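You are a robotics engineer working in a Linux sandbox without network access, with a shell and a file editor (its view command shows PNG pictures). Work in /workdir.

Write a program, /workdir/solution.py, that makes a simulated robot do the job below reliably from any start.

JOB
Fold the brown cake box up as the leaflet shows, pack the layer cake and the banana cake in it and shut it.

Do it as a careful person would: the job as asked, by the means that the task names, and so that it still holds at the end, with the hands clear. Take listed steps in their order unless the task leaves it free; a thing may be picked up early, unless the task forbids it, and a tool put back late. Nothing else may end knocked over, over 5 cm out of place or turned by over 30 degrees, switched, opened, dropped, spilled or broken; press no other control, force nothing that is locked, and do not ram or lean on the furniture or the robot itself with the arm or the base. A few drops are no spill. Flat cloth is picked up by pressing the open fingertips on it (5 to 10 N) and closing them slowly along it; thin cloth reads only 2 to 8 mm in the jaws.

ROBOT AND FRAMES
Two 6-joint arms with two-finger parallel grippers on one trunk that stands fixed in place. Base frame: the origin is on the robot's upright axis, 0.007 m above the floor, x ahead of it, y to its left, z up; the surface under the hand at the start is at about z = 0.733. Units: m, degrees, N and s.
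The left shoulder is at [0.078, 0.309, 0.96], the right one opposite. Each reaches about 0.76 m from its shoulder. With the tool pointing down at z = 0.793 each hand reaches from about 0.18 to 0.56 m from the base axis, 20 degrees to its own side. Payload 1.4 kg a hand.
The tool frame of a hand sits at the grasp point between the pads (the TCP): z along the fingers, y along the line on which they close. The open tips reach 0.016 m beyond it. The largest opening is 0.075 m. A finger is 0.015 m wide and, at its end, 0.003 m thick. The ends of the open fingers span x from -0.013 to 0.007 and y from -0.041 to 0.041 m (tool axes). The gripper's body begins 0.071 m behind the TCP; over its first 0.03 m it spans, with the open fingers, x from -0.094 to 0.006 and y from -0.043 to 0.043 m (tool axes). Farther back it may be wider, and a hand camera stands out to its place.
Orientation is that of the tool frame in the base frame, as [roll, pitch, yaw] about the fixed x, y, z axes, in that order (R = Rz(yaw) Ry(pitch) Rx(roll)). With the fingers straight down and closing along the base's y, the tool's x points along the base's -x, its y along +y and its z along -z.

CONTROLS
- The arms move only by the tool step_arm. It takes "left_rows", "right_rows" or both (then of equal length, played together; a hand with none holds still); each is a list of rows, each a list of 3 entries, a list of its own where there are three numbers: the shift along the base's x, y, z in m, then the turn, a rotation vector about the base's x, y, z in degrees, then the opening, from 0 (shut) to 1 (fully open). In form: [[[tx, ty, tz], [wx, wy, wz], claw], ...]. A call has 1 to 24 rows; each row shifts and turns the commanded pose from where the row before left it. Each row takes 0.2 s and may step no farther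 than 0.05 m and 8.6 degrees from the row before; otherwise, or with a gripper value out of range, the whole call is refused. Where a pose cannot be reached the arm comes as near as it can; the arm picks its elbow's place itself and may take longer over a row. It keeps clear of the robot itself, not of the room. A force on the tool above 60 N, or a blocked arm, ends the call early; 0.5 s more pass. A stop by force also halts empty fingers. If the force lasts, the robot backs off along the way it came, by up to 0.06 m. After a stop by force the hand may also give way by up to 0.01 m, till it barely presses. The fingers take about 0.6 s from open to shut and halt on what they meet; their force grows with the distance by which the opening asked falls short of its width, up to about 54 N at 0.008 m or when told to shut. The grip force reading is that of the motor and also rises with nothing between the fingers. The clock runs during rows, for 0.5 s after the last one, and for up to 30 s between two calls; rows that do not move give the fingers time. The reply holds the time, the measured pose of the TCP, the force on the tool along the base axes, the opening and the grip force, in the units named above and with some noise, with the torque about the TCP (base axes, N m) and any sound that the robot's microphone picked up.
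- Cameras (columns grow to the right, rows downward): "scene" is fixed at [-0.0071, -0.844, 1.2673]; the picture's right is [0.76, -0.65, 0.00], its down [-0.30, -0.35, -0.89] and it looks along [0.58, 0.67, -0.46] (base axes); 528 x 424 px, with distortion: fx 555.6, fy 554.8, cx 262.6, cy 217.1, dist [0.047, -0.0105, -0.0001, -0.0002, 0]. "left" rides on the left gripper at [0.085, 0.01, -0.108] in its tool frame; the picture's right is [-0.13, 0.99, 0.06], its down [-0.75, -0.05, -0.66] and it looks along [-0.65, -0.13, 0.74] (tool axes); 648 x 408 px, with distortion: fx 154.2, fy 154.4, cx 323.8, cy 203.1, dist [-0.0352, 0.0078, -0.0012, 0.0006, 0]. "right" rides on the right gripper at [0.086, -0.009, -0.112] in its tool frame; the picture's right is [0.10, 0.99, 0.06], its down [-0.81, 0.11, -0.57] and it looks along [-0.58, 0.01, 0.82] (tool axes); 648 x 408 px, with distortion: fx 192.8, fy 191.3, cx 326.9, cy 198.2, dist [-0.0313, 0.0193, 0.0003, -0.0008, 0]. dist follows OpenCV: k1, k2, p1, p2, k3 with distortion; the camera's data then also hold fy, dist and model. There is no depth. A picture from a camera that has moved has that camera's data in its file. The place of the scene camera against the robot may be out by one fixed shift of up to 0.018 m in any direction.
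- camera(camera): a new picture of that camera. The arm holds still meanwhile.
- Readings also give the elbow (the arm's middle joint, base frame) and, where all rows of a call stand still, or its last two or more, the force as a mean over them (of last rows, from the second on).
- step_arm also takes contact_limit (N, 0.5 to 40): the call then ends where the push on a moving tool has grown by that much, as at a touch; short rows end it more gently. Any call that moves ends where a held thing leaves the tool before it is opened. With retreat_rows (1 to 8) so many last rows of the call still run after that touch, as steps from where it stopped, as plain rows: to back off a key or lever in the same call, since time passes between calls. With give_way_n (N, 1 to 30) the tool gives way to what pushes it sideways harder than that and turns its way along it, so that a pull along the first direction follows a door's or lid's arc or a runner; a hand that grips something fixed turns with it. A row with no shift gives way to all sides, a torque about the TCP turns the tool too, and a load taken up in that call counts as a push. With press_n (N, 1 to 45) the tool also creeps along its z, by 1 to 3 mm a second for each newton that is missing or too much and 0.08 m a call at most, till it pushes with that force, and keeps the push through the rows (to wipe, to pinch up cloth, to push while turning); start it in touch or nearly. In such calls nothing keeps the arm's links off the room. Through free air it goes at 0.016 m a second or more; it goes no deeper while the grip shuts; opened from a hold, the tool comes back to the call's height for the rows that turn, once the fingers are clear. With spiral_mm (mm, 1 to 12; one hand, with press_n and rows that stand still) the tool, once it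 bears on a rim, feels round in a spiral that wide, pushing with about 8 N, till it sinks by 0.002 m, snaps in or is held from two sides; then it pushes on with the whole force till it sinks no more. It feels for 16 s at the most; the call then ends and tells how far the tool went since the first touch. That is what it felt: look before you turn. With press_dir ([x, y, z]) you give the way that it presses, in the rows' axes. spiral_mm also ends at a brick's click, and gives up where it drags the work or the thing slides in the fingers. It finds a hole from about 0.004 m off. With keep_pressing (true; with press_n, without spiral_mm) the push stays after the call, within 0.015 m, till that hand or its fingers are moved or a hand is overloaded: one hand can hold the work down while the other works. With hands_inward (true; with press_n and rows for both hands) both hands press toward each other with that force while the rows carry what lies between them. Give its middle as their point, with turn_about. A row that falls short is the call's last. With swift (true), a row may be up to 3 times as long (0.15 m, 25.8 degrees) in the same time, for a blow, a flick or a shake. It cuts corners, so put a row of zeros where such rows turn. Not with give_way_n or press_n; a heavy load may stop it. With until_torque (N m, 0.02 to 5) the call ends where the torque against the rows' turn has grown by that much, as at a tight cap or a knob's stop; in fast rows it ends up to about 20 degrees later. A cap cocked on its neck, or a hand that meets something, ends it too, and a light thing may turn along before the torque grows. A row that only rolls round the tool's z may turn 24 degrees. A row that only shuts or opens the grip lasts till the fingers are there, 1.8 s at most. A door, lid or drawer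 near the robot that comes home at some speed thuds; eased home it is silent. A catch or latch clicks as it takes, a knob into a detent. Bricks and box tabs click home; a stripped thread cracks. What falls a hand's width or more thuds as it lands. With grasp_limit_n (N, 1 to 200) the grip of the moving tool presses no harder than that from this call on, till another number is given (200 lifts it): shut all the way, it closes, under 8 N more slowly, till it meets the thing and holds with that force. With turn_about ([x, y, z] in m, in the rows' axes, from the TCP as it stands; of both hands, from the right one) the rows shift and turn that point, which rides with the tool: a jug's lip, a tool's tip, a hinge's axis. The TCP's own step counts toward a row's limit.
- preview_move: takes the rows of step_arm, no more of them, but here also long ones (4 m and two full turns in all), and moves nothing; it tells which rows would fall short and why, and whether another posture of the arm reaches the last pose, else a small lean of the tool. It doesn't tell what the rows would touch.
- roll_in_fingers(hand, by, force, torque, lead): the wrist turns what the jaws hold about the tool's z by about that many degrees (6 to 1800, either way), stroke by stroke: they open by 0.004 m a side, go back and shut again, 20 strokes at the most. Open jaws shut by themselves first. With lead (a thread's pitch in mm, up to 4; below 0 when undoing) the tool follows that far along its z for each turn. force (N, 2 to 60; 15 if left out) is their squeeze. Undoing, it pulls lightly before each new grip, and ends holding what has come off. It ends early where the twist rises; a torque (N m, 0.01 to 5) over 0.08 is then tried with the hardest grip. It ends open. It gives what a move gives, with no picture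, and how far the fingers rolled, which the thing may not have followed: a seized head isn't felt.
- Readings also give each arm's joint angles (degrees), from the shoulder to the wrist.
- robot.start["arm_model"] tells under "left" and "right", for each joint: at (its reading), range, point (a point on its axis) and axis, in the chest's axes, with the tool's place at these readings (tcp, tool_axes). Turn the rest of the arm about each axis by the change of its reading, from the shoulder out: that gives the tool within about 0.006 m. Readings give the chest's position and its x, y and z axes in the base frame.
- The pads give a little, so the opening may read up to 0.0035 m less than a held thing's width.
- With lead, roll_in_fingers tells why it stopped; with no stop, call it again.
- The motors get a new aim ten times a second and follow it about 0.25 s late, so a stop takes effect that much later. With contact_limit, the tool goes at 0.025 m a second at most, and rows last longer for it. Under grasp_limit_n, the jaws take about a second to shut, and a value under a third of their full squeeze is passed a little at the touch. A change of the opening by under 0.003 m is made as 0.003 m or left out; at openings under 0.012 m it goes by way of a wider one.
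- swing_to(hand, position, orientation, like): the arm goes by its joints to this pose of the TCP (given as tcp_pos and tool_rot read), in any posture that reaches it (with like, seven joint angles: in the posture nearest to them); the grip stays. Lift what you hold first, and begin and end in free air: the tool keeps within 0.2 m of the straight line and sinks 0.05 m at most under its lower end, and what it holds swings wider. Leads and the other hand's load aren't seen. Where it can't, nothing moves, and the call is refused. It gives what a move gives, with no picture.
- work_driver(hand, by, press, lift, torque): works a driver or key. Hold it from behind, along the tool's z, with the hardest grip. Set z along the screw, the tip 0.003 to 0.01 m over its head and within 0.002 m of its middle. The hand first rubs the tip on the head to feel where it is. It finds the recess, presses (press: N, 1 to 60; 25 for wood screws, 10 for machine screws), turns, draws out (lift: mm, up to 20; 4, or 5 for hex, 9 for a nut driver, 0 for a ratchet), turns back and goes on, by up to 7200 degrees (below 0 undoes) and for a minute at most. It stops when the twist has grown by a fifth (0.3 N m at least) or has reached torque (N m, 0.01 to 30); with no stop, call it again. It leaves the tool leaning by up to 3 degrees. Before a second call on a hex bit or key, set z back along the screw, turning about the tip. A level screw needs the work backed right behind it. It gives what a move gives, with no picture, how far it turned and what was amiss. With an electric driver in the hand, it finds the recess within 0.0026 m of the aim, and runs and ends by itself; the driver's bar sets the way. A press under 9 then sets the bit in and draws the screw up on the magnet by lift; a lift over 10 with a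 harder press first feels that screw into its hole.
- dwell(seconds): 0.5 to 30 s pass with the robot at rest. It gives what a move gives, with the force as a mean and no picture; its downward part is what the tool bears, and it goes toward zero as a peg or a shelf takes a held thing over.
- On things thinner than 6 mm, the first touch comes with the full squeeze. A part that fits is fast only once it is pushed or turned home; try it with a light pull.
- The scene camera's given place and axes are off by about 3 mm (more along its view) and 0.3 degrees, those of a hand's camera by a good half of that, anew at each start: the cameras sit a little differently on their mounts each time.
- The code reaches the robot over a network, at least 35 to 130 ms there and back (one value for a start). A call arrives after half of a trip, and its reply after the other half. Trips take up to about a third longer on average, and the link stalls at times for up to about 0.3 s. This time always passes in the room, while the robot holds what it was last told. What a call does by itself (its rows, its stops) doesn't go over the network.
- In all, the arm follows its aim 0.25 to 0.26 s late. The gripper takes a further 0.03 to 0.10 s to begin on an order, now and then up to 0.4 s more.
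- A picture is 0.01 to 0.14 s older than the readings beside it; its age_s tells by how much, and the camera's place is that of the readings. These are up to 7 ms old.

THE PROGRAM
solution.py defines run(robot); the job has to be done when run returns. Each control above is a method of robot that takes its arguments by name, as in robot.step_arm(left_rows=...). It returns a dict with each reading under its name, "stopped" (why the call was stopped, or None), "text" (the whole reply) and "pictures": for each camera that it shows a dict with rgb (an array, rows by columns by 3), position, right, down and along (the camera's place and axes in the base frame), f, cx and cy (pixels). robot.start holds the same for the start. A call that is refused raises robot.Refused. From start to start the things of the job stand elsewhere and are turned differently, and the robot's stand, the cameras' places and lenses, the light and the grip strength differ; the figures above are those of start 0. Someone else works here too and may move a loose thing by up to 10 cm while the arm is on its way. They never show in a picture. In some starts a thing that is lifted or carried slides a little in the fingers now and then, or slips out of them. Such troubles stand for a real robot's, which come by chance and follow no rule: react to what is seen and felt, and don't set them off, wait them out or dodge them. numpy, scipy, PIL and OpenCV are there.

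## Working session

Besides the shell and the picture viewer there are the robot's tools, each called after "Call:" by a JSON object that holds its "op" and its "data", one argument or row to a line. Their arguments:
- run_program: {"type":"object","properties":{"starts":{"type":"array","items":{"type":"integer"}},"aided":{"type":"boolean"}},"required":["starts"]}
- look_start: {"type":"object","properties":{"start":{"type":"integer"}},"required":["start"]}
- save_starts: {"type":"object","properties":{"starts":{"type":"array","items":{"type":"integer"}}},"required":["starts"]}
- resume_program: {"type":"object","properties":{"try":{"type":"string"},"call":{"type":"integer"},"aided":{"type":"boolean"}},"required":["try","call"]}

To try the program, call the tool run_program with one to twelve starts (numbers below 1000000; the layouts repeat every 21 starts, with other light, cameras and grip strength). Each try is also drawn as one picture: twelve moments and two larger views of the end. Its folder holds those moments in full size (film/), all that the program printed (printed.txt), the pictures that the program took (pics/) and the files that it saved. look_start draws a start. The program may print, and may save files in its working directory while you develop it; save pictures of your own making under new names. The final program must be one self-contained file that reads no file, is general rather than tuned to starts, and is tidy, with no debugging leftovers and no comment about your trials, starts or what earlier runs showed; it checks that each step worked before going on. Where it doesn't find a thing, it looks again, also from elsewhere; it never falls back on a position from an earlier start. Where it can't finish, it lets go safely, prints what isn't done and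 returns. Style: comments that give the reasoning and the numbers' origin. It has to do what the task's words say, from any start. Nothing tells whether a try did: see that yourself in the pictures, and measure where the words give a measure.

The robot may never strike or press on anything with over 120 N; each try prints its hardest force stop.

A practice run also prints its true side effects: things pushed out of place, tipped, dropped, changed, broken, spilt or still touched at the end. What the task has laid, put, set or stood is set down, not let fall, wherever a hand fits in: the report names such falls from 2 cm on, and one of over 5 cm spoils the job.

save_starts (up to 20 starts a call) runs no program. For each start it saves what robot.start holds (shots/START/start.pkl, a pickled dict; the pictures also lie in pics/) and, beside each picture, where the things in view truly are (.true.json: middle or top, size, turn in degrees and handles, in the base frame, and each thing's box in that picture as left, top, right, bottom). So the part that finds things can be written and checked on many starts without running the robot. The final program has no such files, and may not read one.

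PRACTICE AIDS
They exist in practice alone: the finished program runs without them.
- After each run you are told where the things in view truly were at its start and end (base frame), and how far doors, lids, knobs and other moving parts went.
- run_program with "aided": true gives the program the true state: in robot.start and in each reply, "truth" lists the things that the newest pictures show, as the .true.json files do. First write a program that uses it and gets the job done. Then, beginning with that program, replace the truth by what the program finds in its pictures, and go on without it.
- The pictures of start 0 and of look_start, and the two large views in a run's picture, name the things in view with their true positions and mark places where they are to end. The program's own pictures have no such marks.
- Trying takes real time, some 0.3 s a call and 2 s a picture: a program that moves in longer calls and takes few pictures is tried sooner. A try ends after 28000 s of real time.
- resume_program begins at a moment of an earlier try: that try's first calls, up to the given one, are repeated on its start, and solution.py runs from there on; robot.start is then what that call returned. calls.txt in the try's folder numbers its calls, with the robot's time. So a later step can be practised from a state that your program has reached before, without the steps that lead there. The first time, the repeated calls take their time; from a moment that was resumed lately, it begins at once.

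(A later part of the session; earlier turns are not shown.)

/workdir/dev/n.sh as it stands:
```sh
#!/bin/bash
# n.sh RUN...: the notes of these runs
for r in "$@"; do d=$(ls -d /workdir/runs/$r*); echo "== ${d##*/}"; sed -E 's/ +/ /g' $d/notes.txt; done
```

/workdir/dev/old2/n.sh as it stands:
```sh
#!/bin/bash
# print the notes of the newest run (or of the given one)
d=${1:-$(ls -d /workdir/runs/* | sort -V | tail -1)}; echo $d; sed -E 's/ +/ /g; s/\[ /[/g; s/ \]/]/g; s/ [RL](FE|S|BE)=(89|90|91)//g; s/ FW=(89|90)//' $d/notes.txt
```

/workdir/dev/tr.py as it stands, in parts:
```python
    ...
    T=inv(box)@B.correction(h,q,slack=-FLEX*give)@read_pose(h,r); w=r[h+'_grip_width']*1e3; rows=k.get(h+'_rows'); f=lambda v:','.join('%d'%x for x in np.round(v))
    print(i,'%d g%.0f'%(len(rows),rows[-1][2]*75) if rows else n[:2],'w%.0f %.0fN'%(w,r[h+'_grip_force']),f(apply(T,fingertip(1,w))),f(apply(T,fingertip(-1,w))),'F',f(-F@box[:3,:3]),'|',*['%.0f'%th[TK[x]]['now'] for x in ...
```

```bash
cd /workdir && sed -n 1,285p src/d_vision.py | grep -v '^$'
```

```text
# ---------------------------------------------------------------- seeing the box
# Colours are log(red/green) and log(blue/green), counted from the grey table's, which takes out light and colour cast.
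BROWN = np.array([0.14, -0.20])
# How far across the model's outline each round of a fit looks (px). An uncalibrated hand is off by up to 25 px.
NARROW, WIDE = (8, 6, 4, 3, 3), (25, 25, 16, 10, 6, 4, 3, 3)
# A picture's own slack in degrees a joint: small for the camera that the work goes by, larger for those that only help.
STEADY, LOOSE = 0.15, 0.4
TABLE_Z = 737.0  # about the task's figure; the fit finds the true height
FITS = 0.62  # the share of the outline that a fit must find; a wrong fit can match about half
def sample(image, px):
    px = px.astype(np.float32)
    return cv2.remap(image, px[..., 0], px[..., 1], cv2.INTER_LINEAR, borderMode=cv2.BORDER_REPLICATE)
def grow(mask, pixels):
    return cv2.dilate(mask, np.ones((2 * pixels + 1,) * 2, np.uint8))
def likeness(hue, colour):
    """0 to 1: whether a hue lies in the colour's direction from grey, and at least half as far. Shade deepens it."""
    along = hue @ colour / (colour @ colour)
    across = hue @ (colour[1], -colour[0]) / (colour @ colour)
    return (np.clip(0.5 + (along - 0.55) / 0.3, 0, 1) / (1 + (across / (0.2 + 0.3 * np.abs(along))) ** 6)).astype(np.float32)
class View:
    """One picture, with its lens and the robot's readings at that moment."""
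    def __init__(self, name, picture, reply):
        self.name, self.lens, self.reply = name, picture, reply
        self.q = {hand: read_joints(hand, reply) for hand in SIDE}
        U, _, V = np.linalg.svd(np.column_stack([picture["right"], picture["down"], picture["along"]]))
        self.read = pose(U @ V, 1000 * np.array(picture["position"]))
        self.rgb = cv2.GaussianBlur(np.asarray(picture["rgb"], np.float32), (0, 0), 0.7)
        self.shape = self.rgb.shape[:2]
        self.hue = np.log((self.rgb[..., [0, 2]] + 8) / (self.rgb[..., [1]] + 8))
        self.slack = np.zeros(6)
        self.clear = self.card = self.votes = None
    def project(self, P):
        """Pixels of points in the camera's frame."""
        lens = self.lens
        z = np.maximum(P[..., 2], 2.0)
        x, y = P[..., 0] / z, P[..., 1] / z
        k1, k2, p1, p2, k3 = lens.get("dist", np.zeros(5))
        # The lens's polynomial holds only as far out as the picture's corners.
        r2 = np.minimum(x * x + y * y, 1.2 * (lens["cx"] ** 2 + lens["cy"] ** 2) / lens["f"] ** 2)
        g = 1 + r2 * (k1 + r2 * (k2 + r2 * k3)) + 2 * np.clip(p1 * y + p2 * x, -0.01, 0.01)
        return np.stack([lens["cx"] + lens["f"] * (x * g + p2 * r2), lens["cy"] + lens.get("fy", lens["f"]) * (y * g + p1 * r2)], -1)
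    def shows(self, P):
        """Which points in the camera's frame are in the picture and not behind the robot."""
        return (norm(P[..., :2]) < 2.3 * (P[..., 2] - 10)) & (sample(self.clear, np.atleast_3d(self.project(P).T).T) > 0.99).reshape(P.shape[:-1])
    def paint(self, outlines, scale=1.0, convex=False):
        """The mask that these outlines, in the camera's frame, cover."""
        mask = np.zeros([int(n * scale) for n in self.shape], np.uint8)
        px = np.int32(16 * ((self.project(np.vstack(outlines)) + 0.5) * scale - 0.5))
        for part in np.split(px, np.cumsum([len(outline) for outline in outlines])[:-1]):
            if len(part) > 2:
                cv2.fillPoly(mask, [cv2.convexHull(part) if convex else part], 1, shift=4)
        return mask
    def balance(self, region, percent=60):
        """Counts hues from the table's, taken as the least brown part of a region."""
        hue = self.hue[(region > 0) & (self.clear > 0)]
        if len(hue) > 50:
            warmth = hue[:, 0] - hue[:, 1]
            self.hue = self.hue - np.median(hue[warmth <= np.percentile(warmth, percent)], 0)
        clipped = self.rgb[..., 0] > 248  # where red is overexposed, blue alone has to tell brown from grey
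        self.hue[clipped, 0] = np.maximum(self.hue[clipped, 0], self.hue[clipped, 1] * BROWN[0] / BROWN[1])
    def beyond_table(self, camera):
        """The pixels that look at the room behind the table. The lens's distortion does not matter here."""
        rows, columns = np.indices(self.shape)
        rays = np.dstack([columns - self.lens["cx"], rows - self.lens["cy"], 0 * rows + self.lens["f"]]) @ camera[:3, :3].T
        hits = camera[:3, 3] + rays * (TABLE_Z - camera[2, 3]) / np.minimum(rays[..., 2:], -1e-3)
        return (np.abs(hits[..., :2] - (400, -180)) > (380, 580)).any(-1)
    def mark_card(self, region, camera):
        """Marks the card, learning its shade in this picture from the brown pixels of a region."""
        hue = self.hue[(region > 0) & (self.clear > 0)]
        hue = hue[likeness(hue, 0.7 * BROWN) > 0.5]
        shade = np.median(hue, 0) if len(hue) > 200 else BROWN
        self.card = likeness(self.hue, shade * min(1, 0.27 / norm(shade)))
        # Light from the card makes deep shadows brown. They cannot be told from its underside, so both are left out.
        light = self.rgb.sum(-1)
        gloom = np.uint8((self.card > 0.5) & (light < 0.4 * np.average(light, weights=self.card * region + 1e-9)))
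        self.clear *= 1 - grow(cv2.morphologyEx(gloom, cv2.MORPH_OPEN, np.ones((2, 2))), 1)
        votes = np.minimum(2 * self.card - 1, ~self.beyond_table(camera))  # the room has brown things of its own
        self.votes = cv2.resize(votes * self.clear, (self.shape[1] // 2, self.shape[0] // 2), interpolation=cv2.INTER_AREA)
class Belief:
    """A Kalman filter over the errors of the arms and cameras, the box's place and the angles of its creases.
    Each arm has six joint offsets, a move of its foot, a move of its camera and four sags that go with the posture.
    Each picture may besides be off by a little slack of its own, for what that model leaves out.
    """
    ARM = {"left": slice(0, 22), "right": slice(22, 44)}
    SCENE, PLACE, FOLDS = slice(44, 50), slice(50, 54), slice(54, 54 + len(CREASES))
    # The task's figures: joints of 2 to 6 degrees in all, camera mounts of 2 to 3 mm, a scene shift of up to 18 mm.
    SIGMA = np.array(2 * ([2, 2, 2, 2.5, 2.5, 2.5] + [5, 5, 5, 1, 1, 1] + [2, 2, 3.5, 0.2, 0.2, 0.2] + [0.5, 0.5, 0.7, 0.4])
                     + [10, 10, 10, 0.3, 0.3, 0.3] + [20, 20, 12, 3] + [0.01] * len(CREASES))
    def __init__(self, x=0 * SIGMA, cov=np.diag(SIGMA ** 2)):
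        self.x, self.cov = x.copy(), cov.copy()
    @property
    def place(self):
        """The box's x, y, z and yaw."""
        return self.x[self.PLACE]
    @property
    def box(self):
        return lying(*self.place)
    @property
    def folds(self):
        return dict(zip(CREASES, self.x[self.FOLDS]))
    def doubt(self, i, sigma):
        self.cov[i], self.cov[:, i] = 0, 0
        self.cov[i, i] = sigma ** 2
    def expect(self, crease, angle, sigma):
        """Tells the filter what a crease should now measure; an angle of None leaves it as it was."""
        i = self.FOLDS.start + CREASES.index(crease)
        self.x[i] = self.x[i] if angle is None else angle
        self.doubt(i, sigma)
    def jostled(self, sigma):
        """This belief, given that the box may have slid by about so much."""
        belief = Belief(self.x, self.cov)
        for i, s in ((0, sigma), (1, sigma), (3, sigma / 3)):
            belief.doubt(self.PLACE.start + i, s)
        return belief
    def freeze(self):
        """Ends the calibration, so that no later misfit can spoil it."""
        for i in (*range(self.PLACE.start), self.PLACE.start + 2):
            self.doubt(i, 1e-3)
    def correction(self, hand, q, x=None, slack=0.0):
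        """The move from where the hand is read to where it is."""
        e = (self.x if x is None else x)[self.ARM[hand]]
        lean = sind([q[1], q[1] + q[2], q[1] + q[2] + q[3], q[4]])
        at = shift(*foot(hand))
        bent = chain(hand, q + e[:6] + np.r_[0, e[18:] * lean, 0] + slack)[0]
        return at @ twist(e[6:12]) @ inv(at) @ bent @ inv(chain(hand, q)[0])
    def camera(self, view, x=None, slack=None):
        x = self.x if x is None else x
        slack = view.slack if slack is None else slack
        if view.name == "scene":
            return view.read @ twist(x[self.SCENE] + slack * [8, 8, 8, 0.3, 0.3, 0.3])
        return self.correction(view.name, view.q[view.name], x, slack) @ view.read @ twist(x[self.ARM[view.name]][12:18])
    def camera_slopes(self, view):
        """How points in the camera's frame shift and turn with each state and with the picture's slack."""
        n = len(self.x)
        part = self.ARM.get(view.name, self.SCENE)
        C, slopes = self.camera(view), np.zeros((6, n + 6))
        for i in [*range(part.start, part.stop), *range(n, n + 6)]:
            y = np.r_[self.x, view.slack]
            y[i] += 0.01
            D = inv(self.camera(view, y[:n], y[n:])) @ C
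            slopes[:, i] = np.r_[D[:3, 3], D[2, 1], D[0, 2], D[1, 0]] / 0.01
        return slopes
    def frames(self, x):
        B = lying(*x[self.PLACE])
        return {name: B @ F for name, F in panel_frames(dict(zip(CREASES, x[self.FOLDS]))).items()}
    @staticmethod
    def silhouette(view, T, frames, scale=1.0, faces=(0,)):
        return view.paint([apply(T @ frames[name], RIMS[name] + z * EZ) for name in PANELS for z in faces], scale)
    def mask_robot(self, view):
        T, lumps = inv(self.camera(view)), []
        for hand in SIDE:
            to_camera = T @ self.correction(hand, view.q[hand])
            shapes = hand_shapes(1000 * view.reply[hand + "_grip_width"]) + [CAMERA_LUMP] * (hand != view.name)
            lumps += [apply(to_camera @ read_pose(hand, view.reply), shape) for shape in shapes]
            if hand != view.name:
                lumps += [apply(to_camera, shape) for shape in arm_shapes(hand, view.q[hand])]
        hidden = view.paint([lump[lump[:, 2] > 25] for lump in lumps], convex=True)
        hidden[[0, -1]], hidden[:, [0, -1]] = 1, 1
        view.clear = np.float32(1 - grow(hidden, 3))
    def prepare(self, view):
        view.slack = np.zeros(6)
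        self.mask_robot(view)
        box = self.silhouette(view, inv(self.camera(view)), self.frames(self.x))
        view.balance(grow(box, 40) - grow(box, 8))
        view.mark_card(box, self.camera(view))
        return view
    def search(self, views):
        """A rough fit: moves whatever is doubtful about the box until its silhouette covers the most card."""
        cameras = [inv(self.camera(view)) for view in views]
        sigma = np.sqrt(np.diag(self.cov))
        def score(x):
            frames = self.frames(x)
            votes = sum((view.votes * self.silhouette(view, T, frames, 0.5)).sum() for view, T in zip(views, cameras))
            return votes - 8 * (((x - self.x) / sigma) ** 2).sum()
        x, steps = self.x.copy(), np.where(sigma > 2.5, sigma, 0)
        steps[:self.PLACE.start], steps[self.PLACE.start + 2] = 0, 0
        unknown = self.FOLDS.start + np.flatnonzero(sigma[self.FOLDS] >= 15)
        steps[unknown] = 12
        for _ in range(1 + unknown.any()):  # two angles can look alike, so all are tried, and again with the box in place
            angles = [x[unknown], *itertools.product(*[range(0, 121, 6 * len(unknown)) for _ in unknown])]
            guesses = np.tile(x, (len(angles), 1))
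            guesses[:, unknown] = angles
            x = climb(score, max(guesses, key=score), steps, 0.8)
        return x
    def outline(self, view, T, frames):
        """The model's edge points that border on the background: panel, place, pixel and outward normal of each."""
        eye, parts = inv(T)[:3, 3], []
        for k, (name, F) in enumerate(frames.items()):
            P, out = apply(F, MARKS[name][0]), MARKS[name][1] @ F[:3, :3].T
            # A cut edge is bright enough to count as card only where it faces up; else the visible face's end shows.
            lit = (((eye - P) * out).sum(1) > 0) & (out[:, 2] > 0.3)
            face = np.sign((eye - P) @ F[:3, 2]) * np.where(lit, -1, 1)
            parts.append((np.full(len(P), k), P + np.outer(face * CARD / 2, F[:3, 2]), out, np.cross(F[:3, 2], out)))
        panel, P, out, along = (np.concatenate(part) for part in zip(*parts))
        px = view.project(apply(T, P))
        normal = unit(view.project(apply(T, P + along)) - px) @ [[0, -1], [1, 0]]
        spread = (normal * (view.project(apply(T, P + out)) - px)).sum(1)
        normal *= np.sign(spread)[:, None]
        beyond = px[:, None] + np.array([2.2, 3.5, 6])[:, None] * normal[:, None]
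        covered = sample(self.silhouette(view, T, frames, faces=(-CARD / 2, CARD / 2)), beyond).any(1)
        end_on = np.abs((unit(eye - P) * along).sum(1)) > 0.93
        keep = view.shows(apply(T, P)) & ~covered & ~end_on & (np.abs(spread) > 0.08)
        return panel[keep], P[keep], px[keep], normal[keep]
    def edges(self, view, slopes, x, reach):
        """Looks across the model's outline for the card's edge. Gives the misses (px), their slopes and the number sought."""
        C, frames = self.camera(view, x), self.frames(x)
        panel, P, px, normal = self.outline(view, inv(C), frames)
        if len(P) == 0:
            return np.zeros(0), np.zeros((0, len(x) + 6)), 0
        offsets = np.arange(-reach - 3, reach + 3.1, 0.5)
        lines = px[:, None] + offsets[:, None] * normal[:, None]
        card, colour = sample(view.card, lines), sample(view.rgb, lines)
        step = card[:, 1:-11] * (1 - card[:, 11:-1]) * sample(view.clear, lines)[:, 6:-6]
        contrast = norm(colour[:, 5:-7] - colour[:, 7:-5])
        i = np.arange(len(P))
        j = np.clip((step * contrast ** (0.3 if reach > 6 else 1)).argmax(1), 1, step.shape[1] - 2)
        a, b, c = contrast[i, j - 1], contrast[i, j], contrast[i, j + 1]
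        miss = offsets[6 + j] + 0.5 * np.clip(0.5 * (a - c) / np.minimum(a - 2 * b + c, -1e-3), -1, 1)
        seen = apply(inv(C), P)
        G = np.stack([((view.project(seen + 0.01 * e) - px) * normal).sum(1) / 0.01 for e in np.eye(3)], 1)
        J = np.hstack([G, np.cross(seen, G)]) @ slopes
        G = G @ C[:3, :3].T
        J[:, self.PLACE] = np.c_[G, np.radians(np.cross(P - x[self.PLACE][:3], G)[:, 2])]
        for k, name in enumerate(frames):
            while name != "base":
                parent, at, axis, _ = PANELS[name]
                lever = np.cross(frames[name][:3, :3] @ axis, P[panel == k] - apply(frames[name], at))
                J[panel == k, self.FOLDS.start + CREASES.index(name)] = np.radians((lever * G[panel == k]).sum(1))
                name = parent
        found = step[i, j] > 0.3
        # Against a brown floor or under tinted light, hue fails. That is no fault of the fit if some edge is there.
        sharp = (np.abs(offsets[6 + contrast.argmax(1)]) < 2) & (contrast.max(1) > 15)
        return miss[found], J[found], len(P) - np.maximum(0.8 * sharp, 0.5 * (card.min(1) > 0.3))[~found].sum()
    def fitted(self, views, reaches=NARROW):
        """The belief that these pictures lead to, and for each the share of the outline that was found in place."""
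        n, x = len(self.x), self.search([self.prepare(view) for view in views])
        slopes = [self.camera_slopes(view) for view in views]
        prior = np.diag(np.r_[np.zeros(n), np.repeat([STEADY] + [LOOSE] * (len(views) - 1), 6) ** -2.0])
        prior[:n, :n] = np.linalg.inv(self.cov)
        y = np.r_[x - self.x, np.zeros(6 * len(views))]
        for reach in reaches:
            misses, rows, sought = zip(*[self.edges(view, slope, x, reach) for view, slope in zip(views, slopes)])
```

```bash
cd /workdir/dev && cat ov.py | cut -c1-330; ./py ov.py 055_start6:220
```

```text
"""ov.py RUN:CALL[s] ...: refits a look and draws it"""
from ld import *
ims=[]; cache={}
for a in sys.argv[1:]:
    run,c=a.split(':'); both=c.endswith('s'); c=int(c.rstrip('s'))
    if run not in cache: cache[run]=load(run),pickle.load(open(rundir(run)+'/states.pkl','rb'))[1]
    L,K=cache[run]; vs=[]
    for i in (c-1,c):
        n=list(L[i][2]['pictures'])[0]; vs.append(View(n,L[i][2]['pictures'][n],reading(L,i)))
    b,sh=Belief(*K[c]).jostled(10).fitted(vs); print(c,np.round(sh,2)*100,b.place,*[round(a) for k,a in b.folds.items()])
    ims+=[overlay(b,v,str(c)) for v in vs[:1+both]]
sheet(ims)
220 [99. 91.] [ 428.8 -102.8  739.5   57.2] 0 0 0 0 0 0 26 -4 -7 0 0 0 0 0
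```

View /tmp/a.png

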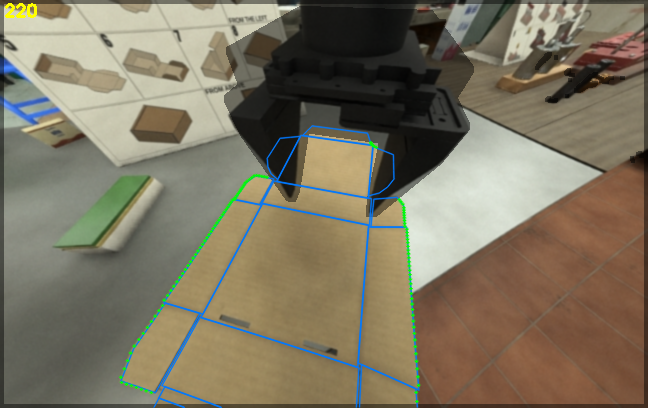

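```bash
cd /workdir && sed -n 286,440p src/d_vision.py | grep -v '^$'
```

```text
            J = np.vstack([np.c_[row[:, :n], np.kron(own, row[:, n:])] for row, own in zip(rows, np.eye(len(views)))])
            r = np.concatenate(misses) + J @ y
            for turn in range(6):  # wrong edges are weighed down step by step
                weight = (1 + ((r - J @ y) / max(0.8, reach / (1.5 + turn))) ** 2) ** -2 / max(1.0, reach / 4) ** 2
                information = J.T @ (J * weight[:, None]) + prior
                y = np.linalg.solve(information, J.T @ (weight * r))
            x = self.x + y[:n]
            for view, slack in zip(views, y[n:].reshape(-1, 6)):
                view.slack = slack
        hits = np.split(np.abs(r - J @ y) < 1.8, np.cumsum([len(miss) for miss in misses])[:-1])
        return Belief(x, np.linalg.inv(information)[:n, :n]), [hit.sum() / max(count, 50) for hit, count in zip(hits, sought)]
# The part of the table that the arms can reach, as a grid for views from above.
CELL = 5
GRID = np.mgrid[100:850:CELL, -750:650:CELL, 0:1][..., 0].transpose(1, 2, 0).astype(float)
TABLE_MIDDLE = finer(corners((380, 680), (-550, 330), [TABLE_Z])[[0, 1, 3, 2]])
def from_above(belief, view, image, z):
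    """An image of the view laid onto the grid at height z, and where the view sees the grid."""
    P = apply(inv(belief.camera(view)), GRID + z * EZ)
    return sample(image, view.project(P)), view.shows(P)
def slide(votes, outlines, ring, allowed):
    """Slides and turns a flat shape over a map of votes. Gives the four best places, 60 or more apart, as (x, y, yaw)."""
    half, matches = int(max(norm(outline).max() for outline in outlines) / CELL) + ring + 1, []
    yaws = range(-180, 180, 4)
    for yaw in yaws:
        stencil = np.zeros((2 * half + 1,) * 2, np.uint8)
        for outline in outlines:
            cv2.fillPoly(stencil, [np.int32(16 * ((outline @ rot(EZ, yaw).T)[:, 1::-1] / CELL + half))], 1, shift=4)
        kernel = np.float32(2.0 * stencil - grow(stencil, ring)) / stencil.sum()
        matches.append(cv2.filter2D(np.float32(votes), -1, kernel, borderType=cv2.BORDER_CONSTANT))
    for _ in range(4):
        turn, i, j = np.unravel_index(np.where(allowed, matches, -np.inf).argmax(), np.shape(matches))
        allowed = allowed & (norm(GRID - GRID[i, j]) > 60)
        yield *GRID[i, j, :2], yaws[turn]
def find_blank(views):
    """A rough first belief, from pictures of the flat blank; None if no two cameras agree on it."""
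    votes, belief = 0, Belief()
    for view in views:
        belief.mask_robot(view)
        region = view.paint([apply(inv(belief.camera(view)), TABLE_MIDDLE)])
        view.balance(region, 35)
        view.mark_card(region, belief.camera(view))
        card, seen = from_above(belief, view, view.card, TABLE_Z)
        votes = votes + (2 * card - 1) * seen * (2 if view.name == "scene" else 1)
    best, most = None, 1.4
    for x, y, yaw in slide(votes, list(RIMS.values()), 5, (np.abs(GRID[..., :2] - (480, -50)) < (170, 420)).all(-1)):
        belief, total = Belief(), 0
        belief.place[:] = x, y, TABLE_Z, yaw
        for view in views:
            fit, (share,) = belief.fitted([view], WIDE)
            if share > FITS:
                belief, total = fit, total + share
        if total > most:
            best, most = Belief(belief.x), total
    return best
# ---------------------------------------------------------------- seeing the cakes
CAKES = ("layer cake", "banana cake")
CAKE_SIZE = np.array([124, 46, 31.5])  # of both, as measured on pictures; the fit allows for some percent more or less
class Cake:
    """A cake as a block that lies at x, y, z (its underside) and yaw."""
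    def __init__(self, name, x, y, z, yaw, percent=100):
        self.name, self.numbers = name, np.array([x, y, z, yaw, percent], float)
        self.frame, self.size = lying(x, y, z, yaw), CAKE_SIZE * percent / 100
    def rim(self, level=1, margin=0):
        """Its outline in the base frame, at the underside (0) or the top (1)."""
        x, y = self.size[:2] / 2 + margin
        return apply(self.frame, finer(corners((-x, x), (-y, y), [level * self.size[2]])[[0, 1, 3, 2]]))
    def patch(self, view, T, margin=0, boxed=False):
        """The pixels by which it is known: its top, and the banana cake's brown sides too unless they are seen against card."""
        levels = (0.9, 1) if boxed or self.name == "layer cake" else (0.1, 1)
        return view.paint([apply(T, np.vstack([self.rim(level, margin) for level in levels]))], convex=True)
def crust(view):
    """How much redder than card each pixel is."""
    return cv2.GaussianBlur(np.float32(view.hue @ (1, -BROWN[0] / BROWN[1])), (0, 0), 1)
def mottled_patch(view):
    """The banana cake against card: its crust is redder and its slices are yellower. In deep shadow, hue is mere noise."""
    light, usable = view.rgb.sum(-1), view.clear * (1 - grow(np.uint8(view.hue[..., 0] < -0.12), 2))
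    unlike = np.abs(crust(view) - np.median(np.r_[crust(view)[usable > 0], 0]))
    unlike *= np.minimum(1, light / np.average(light, weights=usable + 1e-9)) * usable
    mask = cv2.morphologyEx(np.uint8(unlike > max(0.045, 0.3 * unlike.max())), cv2.MORPH_OPEN, np.ones((2, 2)))
    blobs = cv2.findContours(cv2.morphologyEx(mask, cv2.MORPH_CLOSE, np.ones((5, 5))), cv2.RETR_EXTERNAL, cv2.CHAIN_APPROX_SIMPLE)[0]
    parts = [blob for blob in blobs if cv2.contourArea(blob) >= 0.15 * max(map(cv2.contourArea, blobs))]
    return cv2.fillPoly(0 * mask, [cv2.convexHull(np.vstack(parts))], 1) if parts else mask
def cake_votes(name, view, boxed=False):
    """1 where a pixel has the cake's colour, -1 where it has the ground's. The line is drawn at a third of its depth of hue."""
    if boxed and name == "banana cake":
        return np.float32((2.0 * mottled_patch(view) - 1) * view.clear)
    red, blue = view.hue[..., 0], view.hue[..., 1]
    depth = np.minimum(-red - 0.09, -red - blue - 0.12) if name == "layer cake" else np.minimum(red - blue - 0.18, red)
    return np.float32(np.clip(depth / 0.04, -1, 1) * view.clear)
def fit_cake(belief, views, cake, steps=(10, 10, 0, 8, 3), boxed=False):
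    """The cake moved to where the pictures show it, and how well it stands out there (up to 1)."""
    cameras, votes = [inv(belief.camera(view)) for view in views], []
    for view, T in zip(views, cameras):
        belief.mask_robot(view)
        mouth = view.paint([apply(T @ belief.box, 0.92 * RIMS["base"] + WALL * EZ)])
        view.clear *= mouth if boxed else 1 - grow(belief.silhouette(view, T, belief.frames(belief.x)), 2)
        view.balance(mouth if boxed else cake.patch(view, T, 50) - cake.patch(view, T, 15), 100)
        votes.append(cake_votes(cake.name, view, boxed))
    def total(images, numbers, margin=0):
        patches = [Cake(cake.name, *numbers).patch(view, T, margin, boxed) for view, T in zip(views, cameras)]
        return sum(image[patch > 0].sum() for image, patch in zip(images, patches))
    found = climb(lambda numbers: total(votes, numbers) * (1 - ((numbers[4] - 100) / 30) ** 2), cake.numbers, steps, 0.4)
    clear = [view.clear for view in views]
    inside = total(votes, found) / max(total(clear, found), 150)
    around = (total(votes, found, 12) - total(votes, found)) / max(total(clear, found, 12) - total(clear, found), 100)
    cake = Cake(cake.name, *found)
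    if cake.name == "banana cake" and inside > 0:  # with its slices it is mottled, unlike a drawn box or a brown floor
        tones = np.concatenate([crust(view)[cake.patch(view, T, 0, boxed) * view.clear > 0] for view, T in zip(views, cameras)])
        inside = min(inside, np.ptp(np.percentile(tones, (20, 90))) / 0.11)
    return cake, min(inside, -around)
def find_cake(belief, views, name, least):
    """The cake on the table, from pictures that overlook it; None if they don't show all of it."""
    table, votes, voters = belief.place[2] - CARD / 2, 0, 1
    for view in views:
        T = inv(belief.camera(view))
        belief.mask_robot(view)
        view.clear *= 1 - grow(belief.silhouette(view, T, belief.frames(belief.x)), 2)
        view.balance(view.paint([apply(T, TABLE_MIDDLE)]), 100)
        vote, seen = from_above(belief, view, cake_votes(name, view), table + CAKE_SIZE[2])
        votes, voters = votes + vote * seen, voters + seen
    places = slide(votes / voters, [Cake(name, 0, 0, 0, 0).rim()], 3, (np.abs(GRID[..., :2] - (530, 100)) < (230, 500)).all(-1))
    cake, quality = max((fit_cake(belief, views, Cake(name, x, y, table, yaw)) for x, y, yaw in places), key=lambda fit: fit[1])
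    shown = np.any([view.shows(apply(inv(belief.camera(view)), cake.rim())) for view in views], 0)
    return cake if quality > least and shown.mean() > least + 0.2 else None
```

```bash
cd /workdir/dev && ./py tr.py 055_start5 left 363 402 front top inner "near front ear" "far front ear" "near side" "far side" | cut -c1-200; echo; for s in 3 8 9; do ./n.sh 055_start$s | grep -a "#4" | cut -c1-1200; done
```

```text
363 9 g0 w0 40N -4,210,114 -4,210,114 F 0,0,-2 | -0 2 11 87 88 85 88  
364 1 g0 w0 40N -9,209,110 -9,209,110 F 4,3,-2 | -0 2 11 87 88 85 88  
365 4 g0 w0 40N -6,211,31 -6,211,31 F 1,1,-2 | -0 2 11 87 88 85 88  
366 1 g0 w0 40N -5,202,3 -5,202,3 F 0,-1,-2 | -0 2 11 87 88 85 88  
367 1 g0 w0 40N -6,202,1 -6,202,1 F -1,0,0 | -0 2 11 87 88 85 88  
368 1 g0 w0 40N -8,201,2 -8,201,2 F 1,2,0 | -0 2 11 87 88 85 88  
369 1 g0 w0 40N -5,204,3 -5,204,3 F 1,-2,2 | -0 2 11 87 88 85 88  
370 3 g0 w0 40N -1,187,-1 -1,187,-1 F -2,-1,0 | -0 2 11 87 88 85 88  
371 2 g0 w0 40N -1,185,13 -1,185,13 F -3,-3,2 | 4 5 14 87 88 85 88  
372 2 g0 w0 40N -4,179,26 -4,179,26 F 0,-3,2 | 8 9 19 87 88 85 88  
373 2 g0 w0 40N 0,169,43 0,169,43 F -4,-4,3 | 13 14 26 87 88 85 88  
374 2 g0 w0 40N -5,151,59 -5,151,59 F 0,-4,2 | 28 15 26 87 88 85 88  
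375 2 g0 w0 40N -4,127,76 -4,127,76 F -1,-3,0 | 46 14 26 87 88 85 88  
376 1 g40 w40 0N -4,139,64 -5,106,85 F 0,-2,-1 | 64 12 22 87 88 85 88  
377 1 g75 w75 0N -6,155,44 -6,92,83 F 0,-3,-2 | 75 11 20 88 88 85 88  
378 2 g75 w75 0N -10,136,41 -10,72,81 F 4,-2,-2 | 89 10 20 90 90 85 88  
379 2 g75 w75 0N -13,126,37 -14,62,75 F 6,-3,-4 | 90 19 28 91 90 85 88  
380 2 g75 w75 0N -13,119,27 -13,54,65 F 6,-6,-6 | 91 44 29 93 93 85 88  
381 1 g75 w75 0N -10,116,22 -10,51,59 F 3,-6,-6 | 91 57 28 95 96 85 88  
382 st w75 0N -9,116,22 -9,51,59 F 2,-5,-4 | 91 57 28 95 96 85 88  
383 3 g50 w51 4N -4,82,33 -5,42,64 F 1,-6,-6 | 91 54 25 94 94 85 88  
384 4 g46 w48 0N -8,83,32 -8,41,54 F 4,-7,-6 | 91 66 27 95 96 86 88  
385 5 g42 w42 2N -14,86,32 -15,45,42 F 8,-10,-7 | 91 70 42 95 96 87 88  
386 5 g39 w38 3N -12,87,34 -12,48,34 F 7,-10,-9 | 91 72 56 94 94 87 88  
387 2 g36 w36 2N 1,81,32 0,45,31 F -2,0,-1 | 89 70 67 91 90 87 88 d-4,6,1,0 STOP
388 st w36 3N -1,83,29 -1,46,29 F 0,-1,2 | 89 69 66 91 90 87 88 d-3,2,0,0 
389 2 g36 w37 5N -6,86,25 -6,49,25 F 4,-10,-14 | 90 72 69 93 92 88 88 d-3,2,0,0 
390 1 g31 w30 3N 2,80,22 2,50,22 F -3,1,-1 | 88 76 76 89 89 88 88 d-7,8,1,0 STOP
391 st w30 3N -3,84,20 -3,54,19 F 1,-2,0 | 88 75 76 90 90 88 88 d-4,4,0,0 
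392 2 g31 w31 6N -11,88,20 -11,57,19 F 7,-12,-13 | 90 74 76 93 92 88 88 d-4,4,0,0 
393 1 g31 w31 5N -9,89,19 -9,58,18 F 6,-13,-14 | 90 75 76 92 92 88 88 d-4,4,0,0 
394 1 g33 w33 6N -6,86,14 -6,53,14 F 4,-11,-13 | 90 76 76 92 92 88 88 d-4,4,0,0 
395 1 g33 w33 6N -4,84,7 -4,51,7 F 3,-10,-15 | 90 77 76 92 92 88 88 d-4,4,0,0 
396 1 g33 w33 6N -3,85,5 -3,52,4 F 2,-12,-17 | 90 77 76 92 92 88 88 d-4,4,0,-1 
397 8 g18 w16 2N 0,82,3 0,65,3 F 0,0,0 | 89 69 103 90 90 88 88 d-4,5,0,0 STOP
398 st w16 2N -2,83,3 -2,67,3 F 2,-1,-1 | 89 69 103 90 90 88 88 d-4,4,0,0 
399 1 g18 w16 2N -6,86,3 -5,69,3 F 4,-2,-2 | 89 69 103 90 90 88 88 d-4,4,0,0 
400 1 g0 w8 52N -11,89,2 -11,80,2 F 8,-6,-3 | 90 68 112 90 90 88 88 d-4,4,0,0 
401 8 g0 w8 52N -3,85,3 -3,76,3 F 2,-4,-4 | 90 69 111 90 90 88 88 d-3,6,0,1 

[445] <363 99,97 1,3,-1> hold: (ffe=102 TO=20 IN=15) stroke: ffe=87 TO=6 IN=2 <384 90,94 1,0,-1> (ffe=96 TO=22 IN=17) stroke: ffe=87 TO=7 IN=4 <397 96,94 0,0,-1 TO~10> swing_up: nfe=94 ffe=94 FR=91 TO=64 IN=17 LEFT LEFT {440 heard: click, click} roll_in: nfe=90 ffe=90 TO=79 IN=100 box404,-12,744,1 #4 done
[698] <555 100,99 1,1,0> hold: (IN=4) stroke: <575 99,98 0,1,0 TO~5> () stroke: fs=84 <589 99,96 1,2,0 TO~6> () stroke: fs=87 <602 97,98 0,3,0 TO~8> () stroke: <615 97,95 1,3,0 TO~5> () stroke: <627 98,95 1,2,0 TO~5> () stroke: <639 96,94 0,2,-1 TO~5> (ffe=92 TO=11 IN=28) stroke: ffe=88 TO=0 IN=11 <651 99,97 0,1,0 TO~11> swing_up: ffe=90 FR=90 TO=54 IN=27 LEFT {691 heard: click, click} roll_in: TO=80 IN=99 box403,-7,733,3 #4 done
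[430] <349 98,95 1,1,-1> hold: (ffe=95 TO=14 IN=21) stroke: ffe=87 TO=0 IN=6 <370 96,97 2,2,0 TO~7> (ffe=103 TO=16 IN=26) stroke: ffe=87 TO=2 IN=10 <382 95,98 2,2,0 TO~13> swing_up: nfe=90 ffe=90 FR=90 TO=52 IN=26 LEFT LEFT {425 heard: click, click} roll_in: TO=80 IN=100 box422,-10,739,1 #4 done
```

```bash
cd /workdir/dev && ./py ov.py 055_start5:449s 055_start5:362s
```

```text
449 [84. 95.] [413.6 -13.5 747.6   0.9] 50 83 87 0 0 0 85 90 90 0 88 90 90 0
362 [88. 89.] [414.9 -19.5 747.6  -0.3] 0 12 0 0 0 0 85 90 90 0 88 90 90 0
```

View /tmp/a.png

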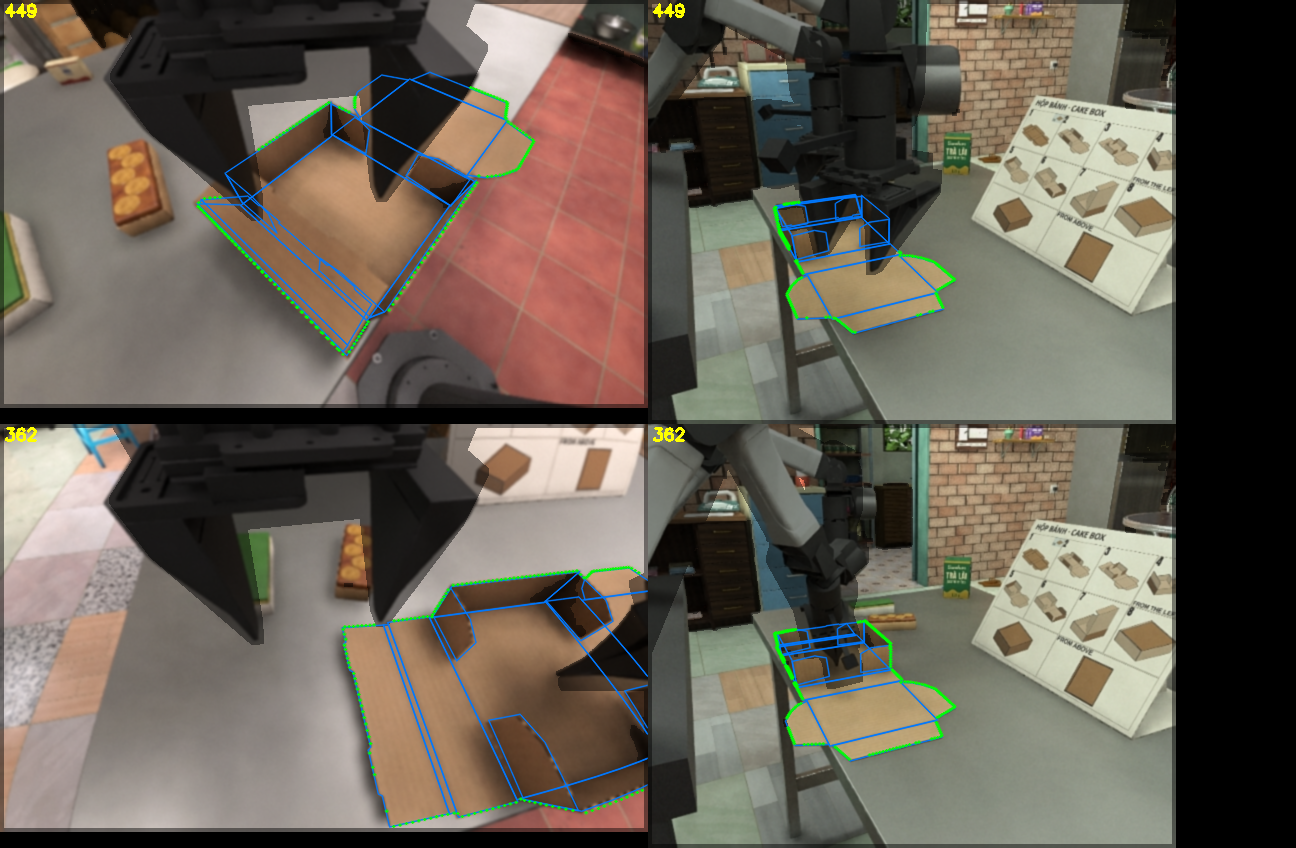

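```bash
cd /workdir/dev && sed -i "s/\*\['%.0f'%th/*['%.1f'%th/" tr.py && ./py tr.py 055_start5 left 400 416 front top inner "near front ear" "far front ear" | cut -c1-200;  ./py tr.py 055_start5 left 432 445 front top inner "near front ear" "far front ear" | cut -c1-200; echo; ./py tr.py 055_start3 left 434 443 front top inner "near front ear" "far front ear"; echo; ./py tr.py 055_start8 left 688 694 front top inner "near front ear" "far front ear";echo; ./py tr.py 055_start9 left 419 427 front top inner "near front ear" "far front ear"
```

```text
400 1 g0 w8 52N -11,89,2 -11,80,2 F 8,-6,-3 | 90.2 68.4 111.7 89.7 89.7 d-4,4,0,0 
401 8 g0 w8 52N -3,85,3 -3,76,3 F 2,-4,-4 | 90.3 68.9 111.2 89.8 89.8 d-3,6,0,1 
402 dw w8 52N -4,84,3 -4,76,2 F 3,-4,-2 | 90.3 68.9 111.2 89.8 89.8 d-3,6,0,1 
403 12 g0 w9 13N 7,76,7 7,67,7 F -4,2,-26 | 90.3 71.3 108.8 89.9 89.9 d-3,6,0,1 
404 12 g0 w9 14N -5,86,2 -5,77,2 F 3,-4,-1 | 90.3 71.3 108.8 89.8 89.8 d-3,6,0,1 
405 1 g18 w18 2N 0,81,3 -1,63,3 F 0,1,1 | 89.2 65.7 104.0 89.6 89.6 d-3,6,0,1 
406 1 g18 w18 2N -1,83,3 -1,64,2 F -1,0,5 | 89.2 65.7 104.0 89.6 89.6 d-3,6,0,1 
407 1 g0 w8 50N -5,85,3 -5,77,2 F 2,-4,0 | 90.3 67.4 112.6 89.8 89.8 d-3,6,0,1 
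408 8 g0 w8 49N -17,91,1 -17,82,1 F 11,-7,2 | 90.3 67.3 112.7 89.8 89.8 d-3,7,0,1 
409 dw w8 49N -5,85,2 -5,77,2 F 2,-4,2 | 90.3 67.3 112.7 89.8 89.8 d-3,7,0,1 
410 12 g0 w9 13N 4,79,6 3,70,6 F -2,0,-22 | 90.3 68.7 111.3 89.9 89.9 d-3,7,0,1 
411 12 g0 w9 14N 0,81,3 0,72,3 F -1,0,1 | 90.3 68.9 111.2 89.8 89.8 d-3,7,0,1 
412 1 g18 w18 2N 2,82,6 1,64,6 F -2,-1,0 | 89.3 64.9 104.9 89.6 89.6 d-3,7,0,1 
413 1 g18 w18 2N 1,83,6 0,64,6 F -1,-1,0 | 89.3 64.9 104.9 89.6 89.6 d-3,7,0,1 
414 1 g0 w9 49N -1,82,5 -1,73,4 F 0,-2,0 | 90.3 65.9 114.0 89.8 89.8 d-3,7,0,1 
415 8 g0 w8 49N -10,90,4 -10,81,3 F 5,-7,0 | 90.3 66.1 113.8 89.9 89.9 d-2,7,0,1 
432 12 g0 w9 14N -7,87,7 -7,78,7 F 4,-5,1 | 90.4 67.6 112.3 89.9 89.9 d-1,7,0,1 
433 1 g18 w18 2N -3,85,9 -3,66,8 F 1,-3,0 | 89.4 65.4 104.3 89.6 89.6 d-1,7,0,1 
434 1 g75 w75 0N 2,106,13 2,31,14 F -2,-1,-1 | 61.2 42.8 68.9 87.4 87.5 d-1,7,0,1 
435 2 g75 w75 0N 2,111,68 1,36,67 F -4,0,2 | 52.1 42.8 68.8 87.4 87.5 d-1,7,0,1 
436 7 g0 w0 40N 4,59,80 4,59,80 F -4,3,0 | 52.1 42.8 68.8 87.4 87.5 d-1,7,0,1 
437 1 g0 w0 40N -1,68,72 -1,68,72 F -5,4,0 | 52.1 42.8 68.8 87.4 87.5 d-1,7,0,1 
438 1 g0 w0 40N -4,72,75 -4,72,75 F 1,-1,0 | 52.1 42.8 68.8 87.4 87.5 d-1,7,0,1 
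439 1 g0 w0 40N 3,66,69 3,66,69 F -3,3,0 | 52.1 42.8 68.8 87.4 87.5 d-1,7,0,1 
440 1 g0 w0 40N -3,71,66 -3,71,66 F 1,0,0 | 52.1 42.8 68.8 87.4 87.5 d-1,7,0,1 
441 10 g0 w0 40N 0,70,60 0,70,60 F 1,0,-18 | 50.7 43.7 78.1 88.9 88.5 d-1,7,0,1 
442 8 g0 w0 40N -1,70,58 -1,70,58 F 0,1,-1 | 50.7 43.6 77.8 88.9 88.4 d-1,7,0,1 
443 st w0 40N 0,70,58 0,70,58 F -1,0,-2 | 50.7 43.7 77.8 88.9 88.4 d-1,7,0,1 
444 st w0 40N -1,70,58 -1,70,58 F 0,0,-1 | 50.6 43.9 77.3 88.7 88.2 d-1,7,0,1 

434 12 g0 w9 15N -4,84,3 -4,75,2 F 0,-3,-1 | 89.9 72.2 108.0 89.6 89.6 d-1,6,0,1 
435 1 g18 w18 0N -3,91,3 -3,73,2 F 0,-1,0 | 89.9 72.8 107.3 89.6 89.6 d-1,6,0,1 
436 1 g18 w18 0N -6,86,11 -6,68,10 F 3,-3,1 | 89.7 75.5 103.5 89.6 89.6 d-1,6,0,1 
437 1 g0 w9 55N -1,83,12 -1,74,12 F 0,-3,-4 | 90.4 76.3 104.1 89.9 89.9 d-1,6,0,1 
438 8 g0 w8 55N -16,92,10 -16,84,10 F 11,-9,-2 | 90.4 76.4 104.0 89.9 89.9 d-2,7,0,1 
439 dw w9 55N -3,85,12 -3,77,11 F 1,-4,-2 | 90.4 76.4 104.0 89.9 89.9 d-2,7,0,1 
440 12 g0 w9 11N -1,82,19 -2,72,18 F 0,-2,-27 | 90.4 79.6 100.7 90.0 90.0 d-2,7,0,1 
441 12 g0 w9 12N -9,89,10 -9,80,10 F 4,-7,-1 | 90.4 79.6 100.7 90.0 90.0 d-2,7,0,1 
442 1 g18 w18 0N -1,84,12 -1,66,12 F 0,-1,1 | 89.6 79.4 99.7 89.6 89.6 d-2,7,0,1 

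688 1 g18 w18 0N -6,81,2 -7,63,2 F 1,-1,0 | 89.6 78.0 101.1 89.6 89.6 d1,5,0,1 
689 1 g18 w18 0N -2,80,4 -3,62,4 F -3,0,3 | 89.6 78.2 100.9 89.6 89.6 d1,5,0,1 
690 1 g0 w8 55N 1,78,5 1,69,6 F -5,1,0 | 90.2 78.7 101.8 89.8 89.8 d1,5,0,1 
691 8 g0 w8 56N -14,88,5 -15,80,4 F 7,-7,-3 | 90.4 79.8 100.7 89.9 89.9 d2,5,0,2 
692 dw w8 56N -8,84,4 -8,76,4 F 2,-3,0 | 90.3 79.8 100.7 89.8 89.9 d2,5,0,2 
693 12 g0 w9 13N -9,84,13 -10,74,13 F 2,-4,-28 | 90.4 79.9 100.5 89.9 89.9 d2,5,0,2 

419 12 g0 w9 12N 4,78,3 4,69,3 F -7,0,-2 | 89.8 75.0 105.2 89.6 89.6 d0,7,0,1 
420 1 g18 w18 1N -1,79,2 -1,61,2 F -3,0,0 | 89.6 76.6 102.4 89.6 89.6 d0,7,0,1 
421 1 g18 w18 1N -11,86,1 -11,68,0 F 4,-4,2 | 89.6 77.0 102.0 89.6 89.6 d0,7,0,1 
422 1 g0 w8 52N -11,85,1 -11,76,1 F 4,-5,0 | 90.0 77.9 102.6 89.6 89.6 d0,7,0,1 
423 8 g0 w8 50N -12,86,2 -12,77,1 F 5,-6,-2 | 90.3 79.4 101.1 89.9 89.9 d1,8,0,2 
424 dw w8 52N -9,83,1 -9,75,1 F 2,-4,0 | 90.3 79.4 101.1 89.8 89.9 d1,8,0,2 
425 12 g0 w9 14N -6,79,6 -6,70,6 F 1,-2,-24 | 90.2 79.7 100.7 89.8 89.8 d1,8,0,2 
426 12 g0 w9 13N -6,83,1 -6,74,1 F 0,-4,2 | 90.1 79.7 100.7 89.7 89.7 d1,8,0,2 
```

```bash
cd /workdir/dev && ./n.sh 055_start8 | grep -av "#4" | cut -c1-1100; ./n.sh 055_start3 | tail -9 | cut -c1-900;  ./n.sh 055_start9 | tail -5 | cut -c1-900
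```

```text
== 055_start8
[35] cal 99,99,99,99,98,99,98,99,99,99,99,99,97,88 off 9,-6,3,-1 box466,-64,733,1 lay562,188,748,0 ban583,315,748,0 #0 done
[301] <43 lay q88 6,-4,-2> {72 heard: crack} UPSET( lift_gently@92) <102 lay q71 6,-4,1> LEFT grip 38.0/42.5 1.9N UPSET( carry_cake@161) <170 lay q63 6,-6,-1> UPSET( lift_gently@219) <229 lay q72 5,-5,-1> grip 37.9/42.2 2.3N carry_cake: lay589,182,748,0 <292 no lay> <294 no lay> <297 no lay> #1 done
[350] <304 98,98 0,3,0> stroke: ns=14 <318 97,98 -2,3,0 nfe~3> stroke: ns=21 <333 100,95 -2,3,0 ns~24> LEFT (ns=112 box476,-60,733,2) bend: ns=63 <350 93,93 0,0,-1> 
[362] <362 95,98 -2,-1,0> box415,-222,734,1
[417] <365 97,98 -2,0,0> stroke: fs=16 <378 98,96 -2,-2,0 fs~13 ffe~6> stroke: fs=25 <391 98,96 -2,-1,0 ffe~5> LEFT (fs=115) bend: fs=64 box406,-222,734,1 <406 96,78 -1,-2,0 ffe~5> (fs=147 ffe=-25 fbe=-25) bend: fs=86 ffe=-11 fbe=-11 <417 92,90 -2,-2,0 ffe~5 fbe~-2> 
[427] <427 95,98 -2,1,-1 ffe~5> box445,-162,734,1
[457] <430 94,97 -1,-1,-1 ffe~-3> (ns=140 nfe=-11 nbe=-11) press_over: ns=83 nfe=0 nbe=0 <443 96,95 -1,-3,-1 ffe~-3> (ns=150 nfe=-41 nbe=-41) press_over: ns=89 nfe=-21 nbe=-21 <457 86,97 -1,-1,-1 nfe~-0 nbe~0> 
[457] #2 done
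[467] <467 86,96 -4,1,0 nfe~13 nbe~14> box410,-222,734,1
[484] hold: <475 92,82 -5,0,0> (fs=90 fbe=147) fs=87 fbe=87
[496] <488 92,84 -3,-1,0 nbe~13> (nbe=154) nbe=91
[523] <504 no lay> <506 no lay> <509 no lay> <523 84,80 0,2,0> box402,-14,734,0
[539] hold: <530 89,94 -1,1,0> (ffe=148) ffe=88
[551] <543 91,89 1,1,0 nfe~12> (nfe=149) nfe=88
[551] #3 done
[703] <703 97,91 1,3,-1> 
[760] <706 98,98 -3,1,0> stroke: fw=19 <718 99,96 -3,-1,0 fw~12> stroke: fw=32 <730 98,98 -3,0,0> (fw=115) bend: fw=64 box394,-6,734,1 <744 98,98 -2,2,0> (fw=170) press_over: fw=102 <760 96,99 0,0,-1> 
[773] <763 96,99 1,6,-1> <773 94,97 2,1,0> box446,4,734,1
[832] <776 97,98 -1,1,0> stroke: nw=13 <789 96,99 -2,1,0 nw~9> stroke: nw=24 <804 95,99 -1,0,0> LEFT (nw=110) bend: nw=61 box453,9,734,3 <818 95,98 0,-1,0> (nw=160) press_over: nw=95 <832 95,97 0,-1,-1> 
[878] <835 91,97 1,-3,0> stroke: FL=18 <849 85,98 -1,-1,-1> stroke: FL=28 <863 85,97 -2,-2,-1> LEFT LEFT (FL=117) bend: FL=66 <878 91,98 0,0,0> 
[878] #5 done
[920] hold_front: (LI=15 FL=102) lift_by_flap: LI=-1 FL=66 <893 79,80 -2,1,0 BA~8 FL~63> push_lid: BA=8 LI=18 () stand_back_wall: <917 90,93 -2,1,0> BA=41 LI=6 #6 done
[996] <923 93,69 -4,2,0> <923 lay q0 -156,-292,47> <927 no lay> <929 no lay> <935 lay q80 4,-3,-1> grip 37.0/41.9 9.1N carry_cake: lay449,-18,751,0 <996 88,78 -4,4,0> <996 lay q83 -4,-1,0> #7 done
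[1056] <999 96,79 -4,4,0> <999 ban q-54 -119,-313,-56> <1006 ban q93 3,1,-1> grip 42.7/43.9 3.4N carry_cake: box455,17,733,2 ban443,47,751,0 <1056 96,77 -4,4,1> <1056 ban q34 14,5,8> #8 done
[1127] <1061 87,95 -1,0,1> hold_front: push_lid: fbe=90 BA=90 LI=19 () stand_back_wall: push_lid: LI=60 (BA=87 LI=89 FL=90 box456,39,733,2 lay449,4,751,0 ban445,67,751,0) tuck_flap: <1125 87,99 1,0,0> #9 done
[1129] END cpu 61
[520] <510 95,94 1,1,-1> <520 96,96 3,2,0> box453,0,744,0
[575] <523 96,97 0,0,0> stroke: nw=17 <534 99,97 1,0,-1> stroke: nw=28 box444,-1,744,-1 <545 99,94 2,-1,-1> LEFT LEFT (nw=117) bend: nw=66 box453,0,744,-1 <560 90,91 1,-2,-1> (nw=165) press_over: nw=99 <575 97,92 2,-2,-1> 
[608] <578 100,97 2,-3,-1> stroke: FL=17 <591 94,91 2,-3,-1 FL~21> LEFT (FL=117) bend: FL=66 box456,9,744,-2 <608 96,89 2,1,0 FL~62> 
[608] #5 done
[649] hold_front: {618 right hand out of reach, : row 15 (row 15: the arm would meet the other arm; short by 0.009 m and 3.0 degrees)} (LI=16 FL=102) lift_by_flap: LI=3 FL=66 <625 90,91 0,-1,0 BA~10> push_lid: BA=8 LI=18 () stand_back_wall: <646 96,97 2,-3,-1> BA=41 LI=6 #6 done
[714] <652 97,86 -2,0,0> <652 lay q0 -119,-282,15> <659 lay q92 3,-2,0> LEFT grip 40.6/42.9 2.2N carry_cake: lay451,-28,762,0 <714 92,82 -2,3,0> <714 lay q92 -1,-1,-2> #7 done
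[773] <717 93,81 -2,2,0> <717 ban q25 -37,-289,10> <724 ban q84 -1,3,1> grip 42.8/43.6 3.5N LEFT carry_cake: ban455,39,762,0 <773 95,82 -2,3,0> <773 ban q52 7,-1,0> #8 done
[844] <778 93,95 2,-2,0> hold_front: push_lid: BA=90 LI=19 () stand_back_wall: push_lid: fbe=90 LI=60 (LI=88 FL=91 box460,23,744,-4 lay454,-15,762,0 ban460,52,762,0) tuck_flap: BA=87 <842 96,96 -1,-3,0 BA~91 LI~85 FL~85> #9 done
[846] END cpu 38
[656] hold_front: {626 right hand out of reach, : row 14 (row 14: the arm would meet the other arm; short by 0.004 m and 1.0 degrees)} (LI=18 FL=102) lift_by_flap: LI=5 FL=66 <633 90,92 -2,0,-1 BA~11> push_lid: BA=8 LI=19 () stand_back_wall: <653 93,94 0,0,-1> BA=40 LI=6 #6 done
[706] <659 94,93 0,2,-1> <659 lay q0 -122,-257,-28> <666 lay q92 -1,1,0> grip 47.4/46.0 2.7N carry_cake: lay466,-30,755,0 <706 98,90 1,4,-1> <706 lay q84 0,6,0> #7 done
[757] <709 98,90 2,3,-1> <709 ban q0 20,-266,2> <717 ban q92 -2,1,0> grip 47.1/45.7 3.4N carry_cake: ban465,38,755,0 <757 94,94 0,3,0> <757 ban q38 12,3,1> #8 done
[830] <762 98,96 -1,-2,0> hold_front: push_lid: BA=90 LI=18 () stand_back_wall: push_lid: LI=52 box464,19,739,-2 lay464,-16,755,0 ban465,48,755,0 (LI=88 FL=91 lay471,-15,755,0 ban470,50,755,0) tuck_flap: <827 92,92 0,-1,-1 BA~84 LI~93 FL~85> #9 done
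[832] END cpu 39
```

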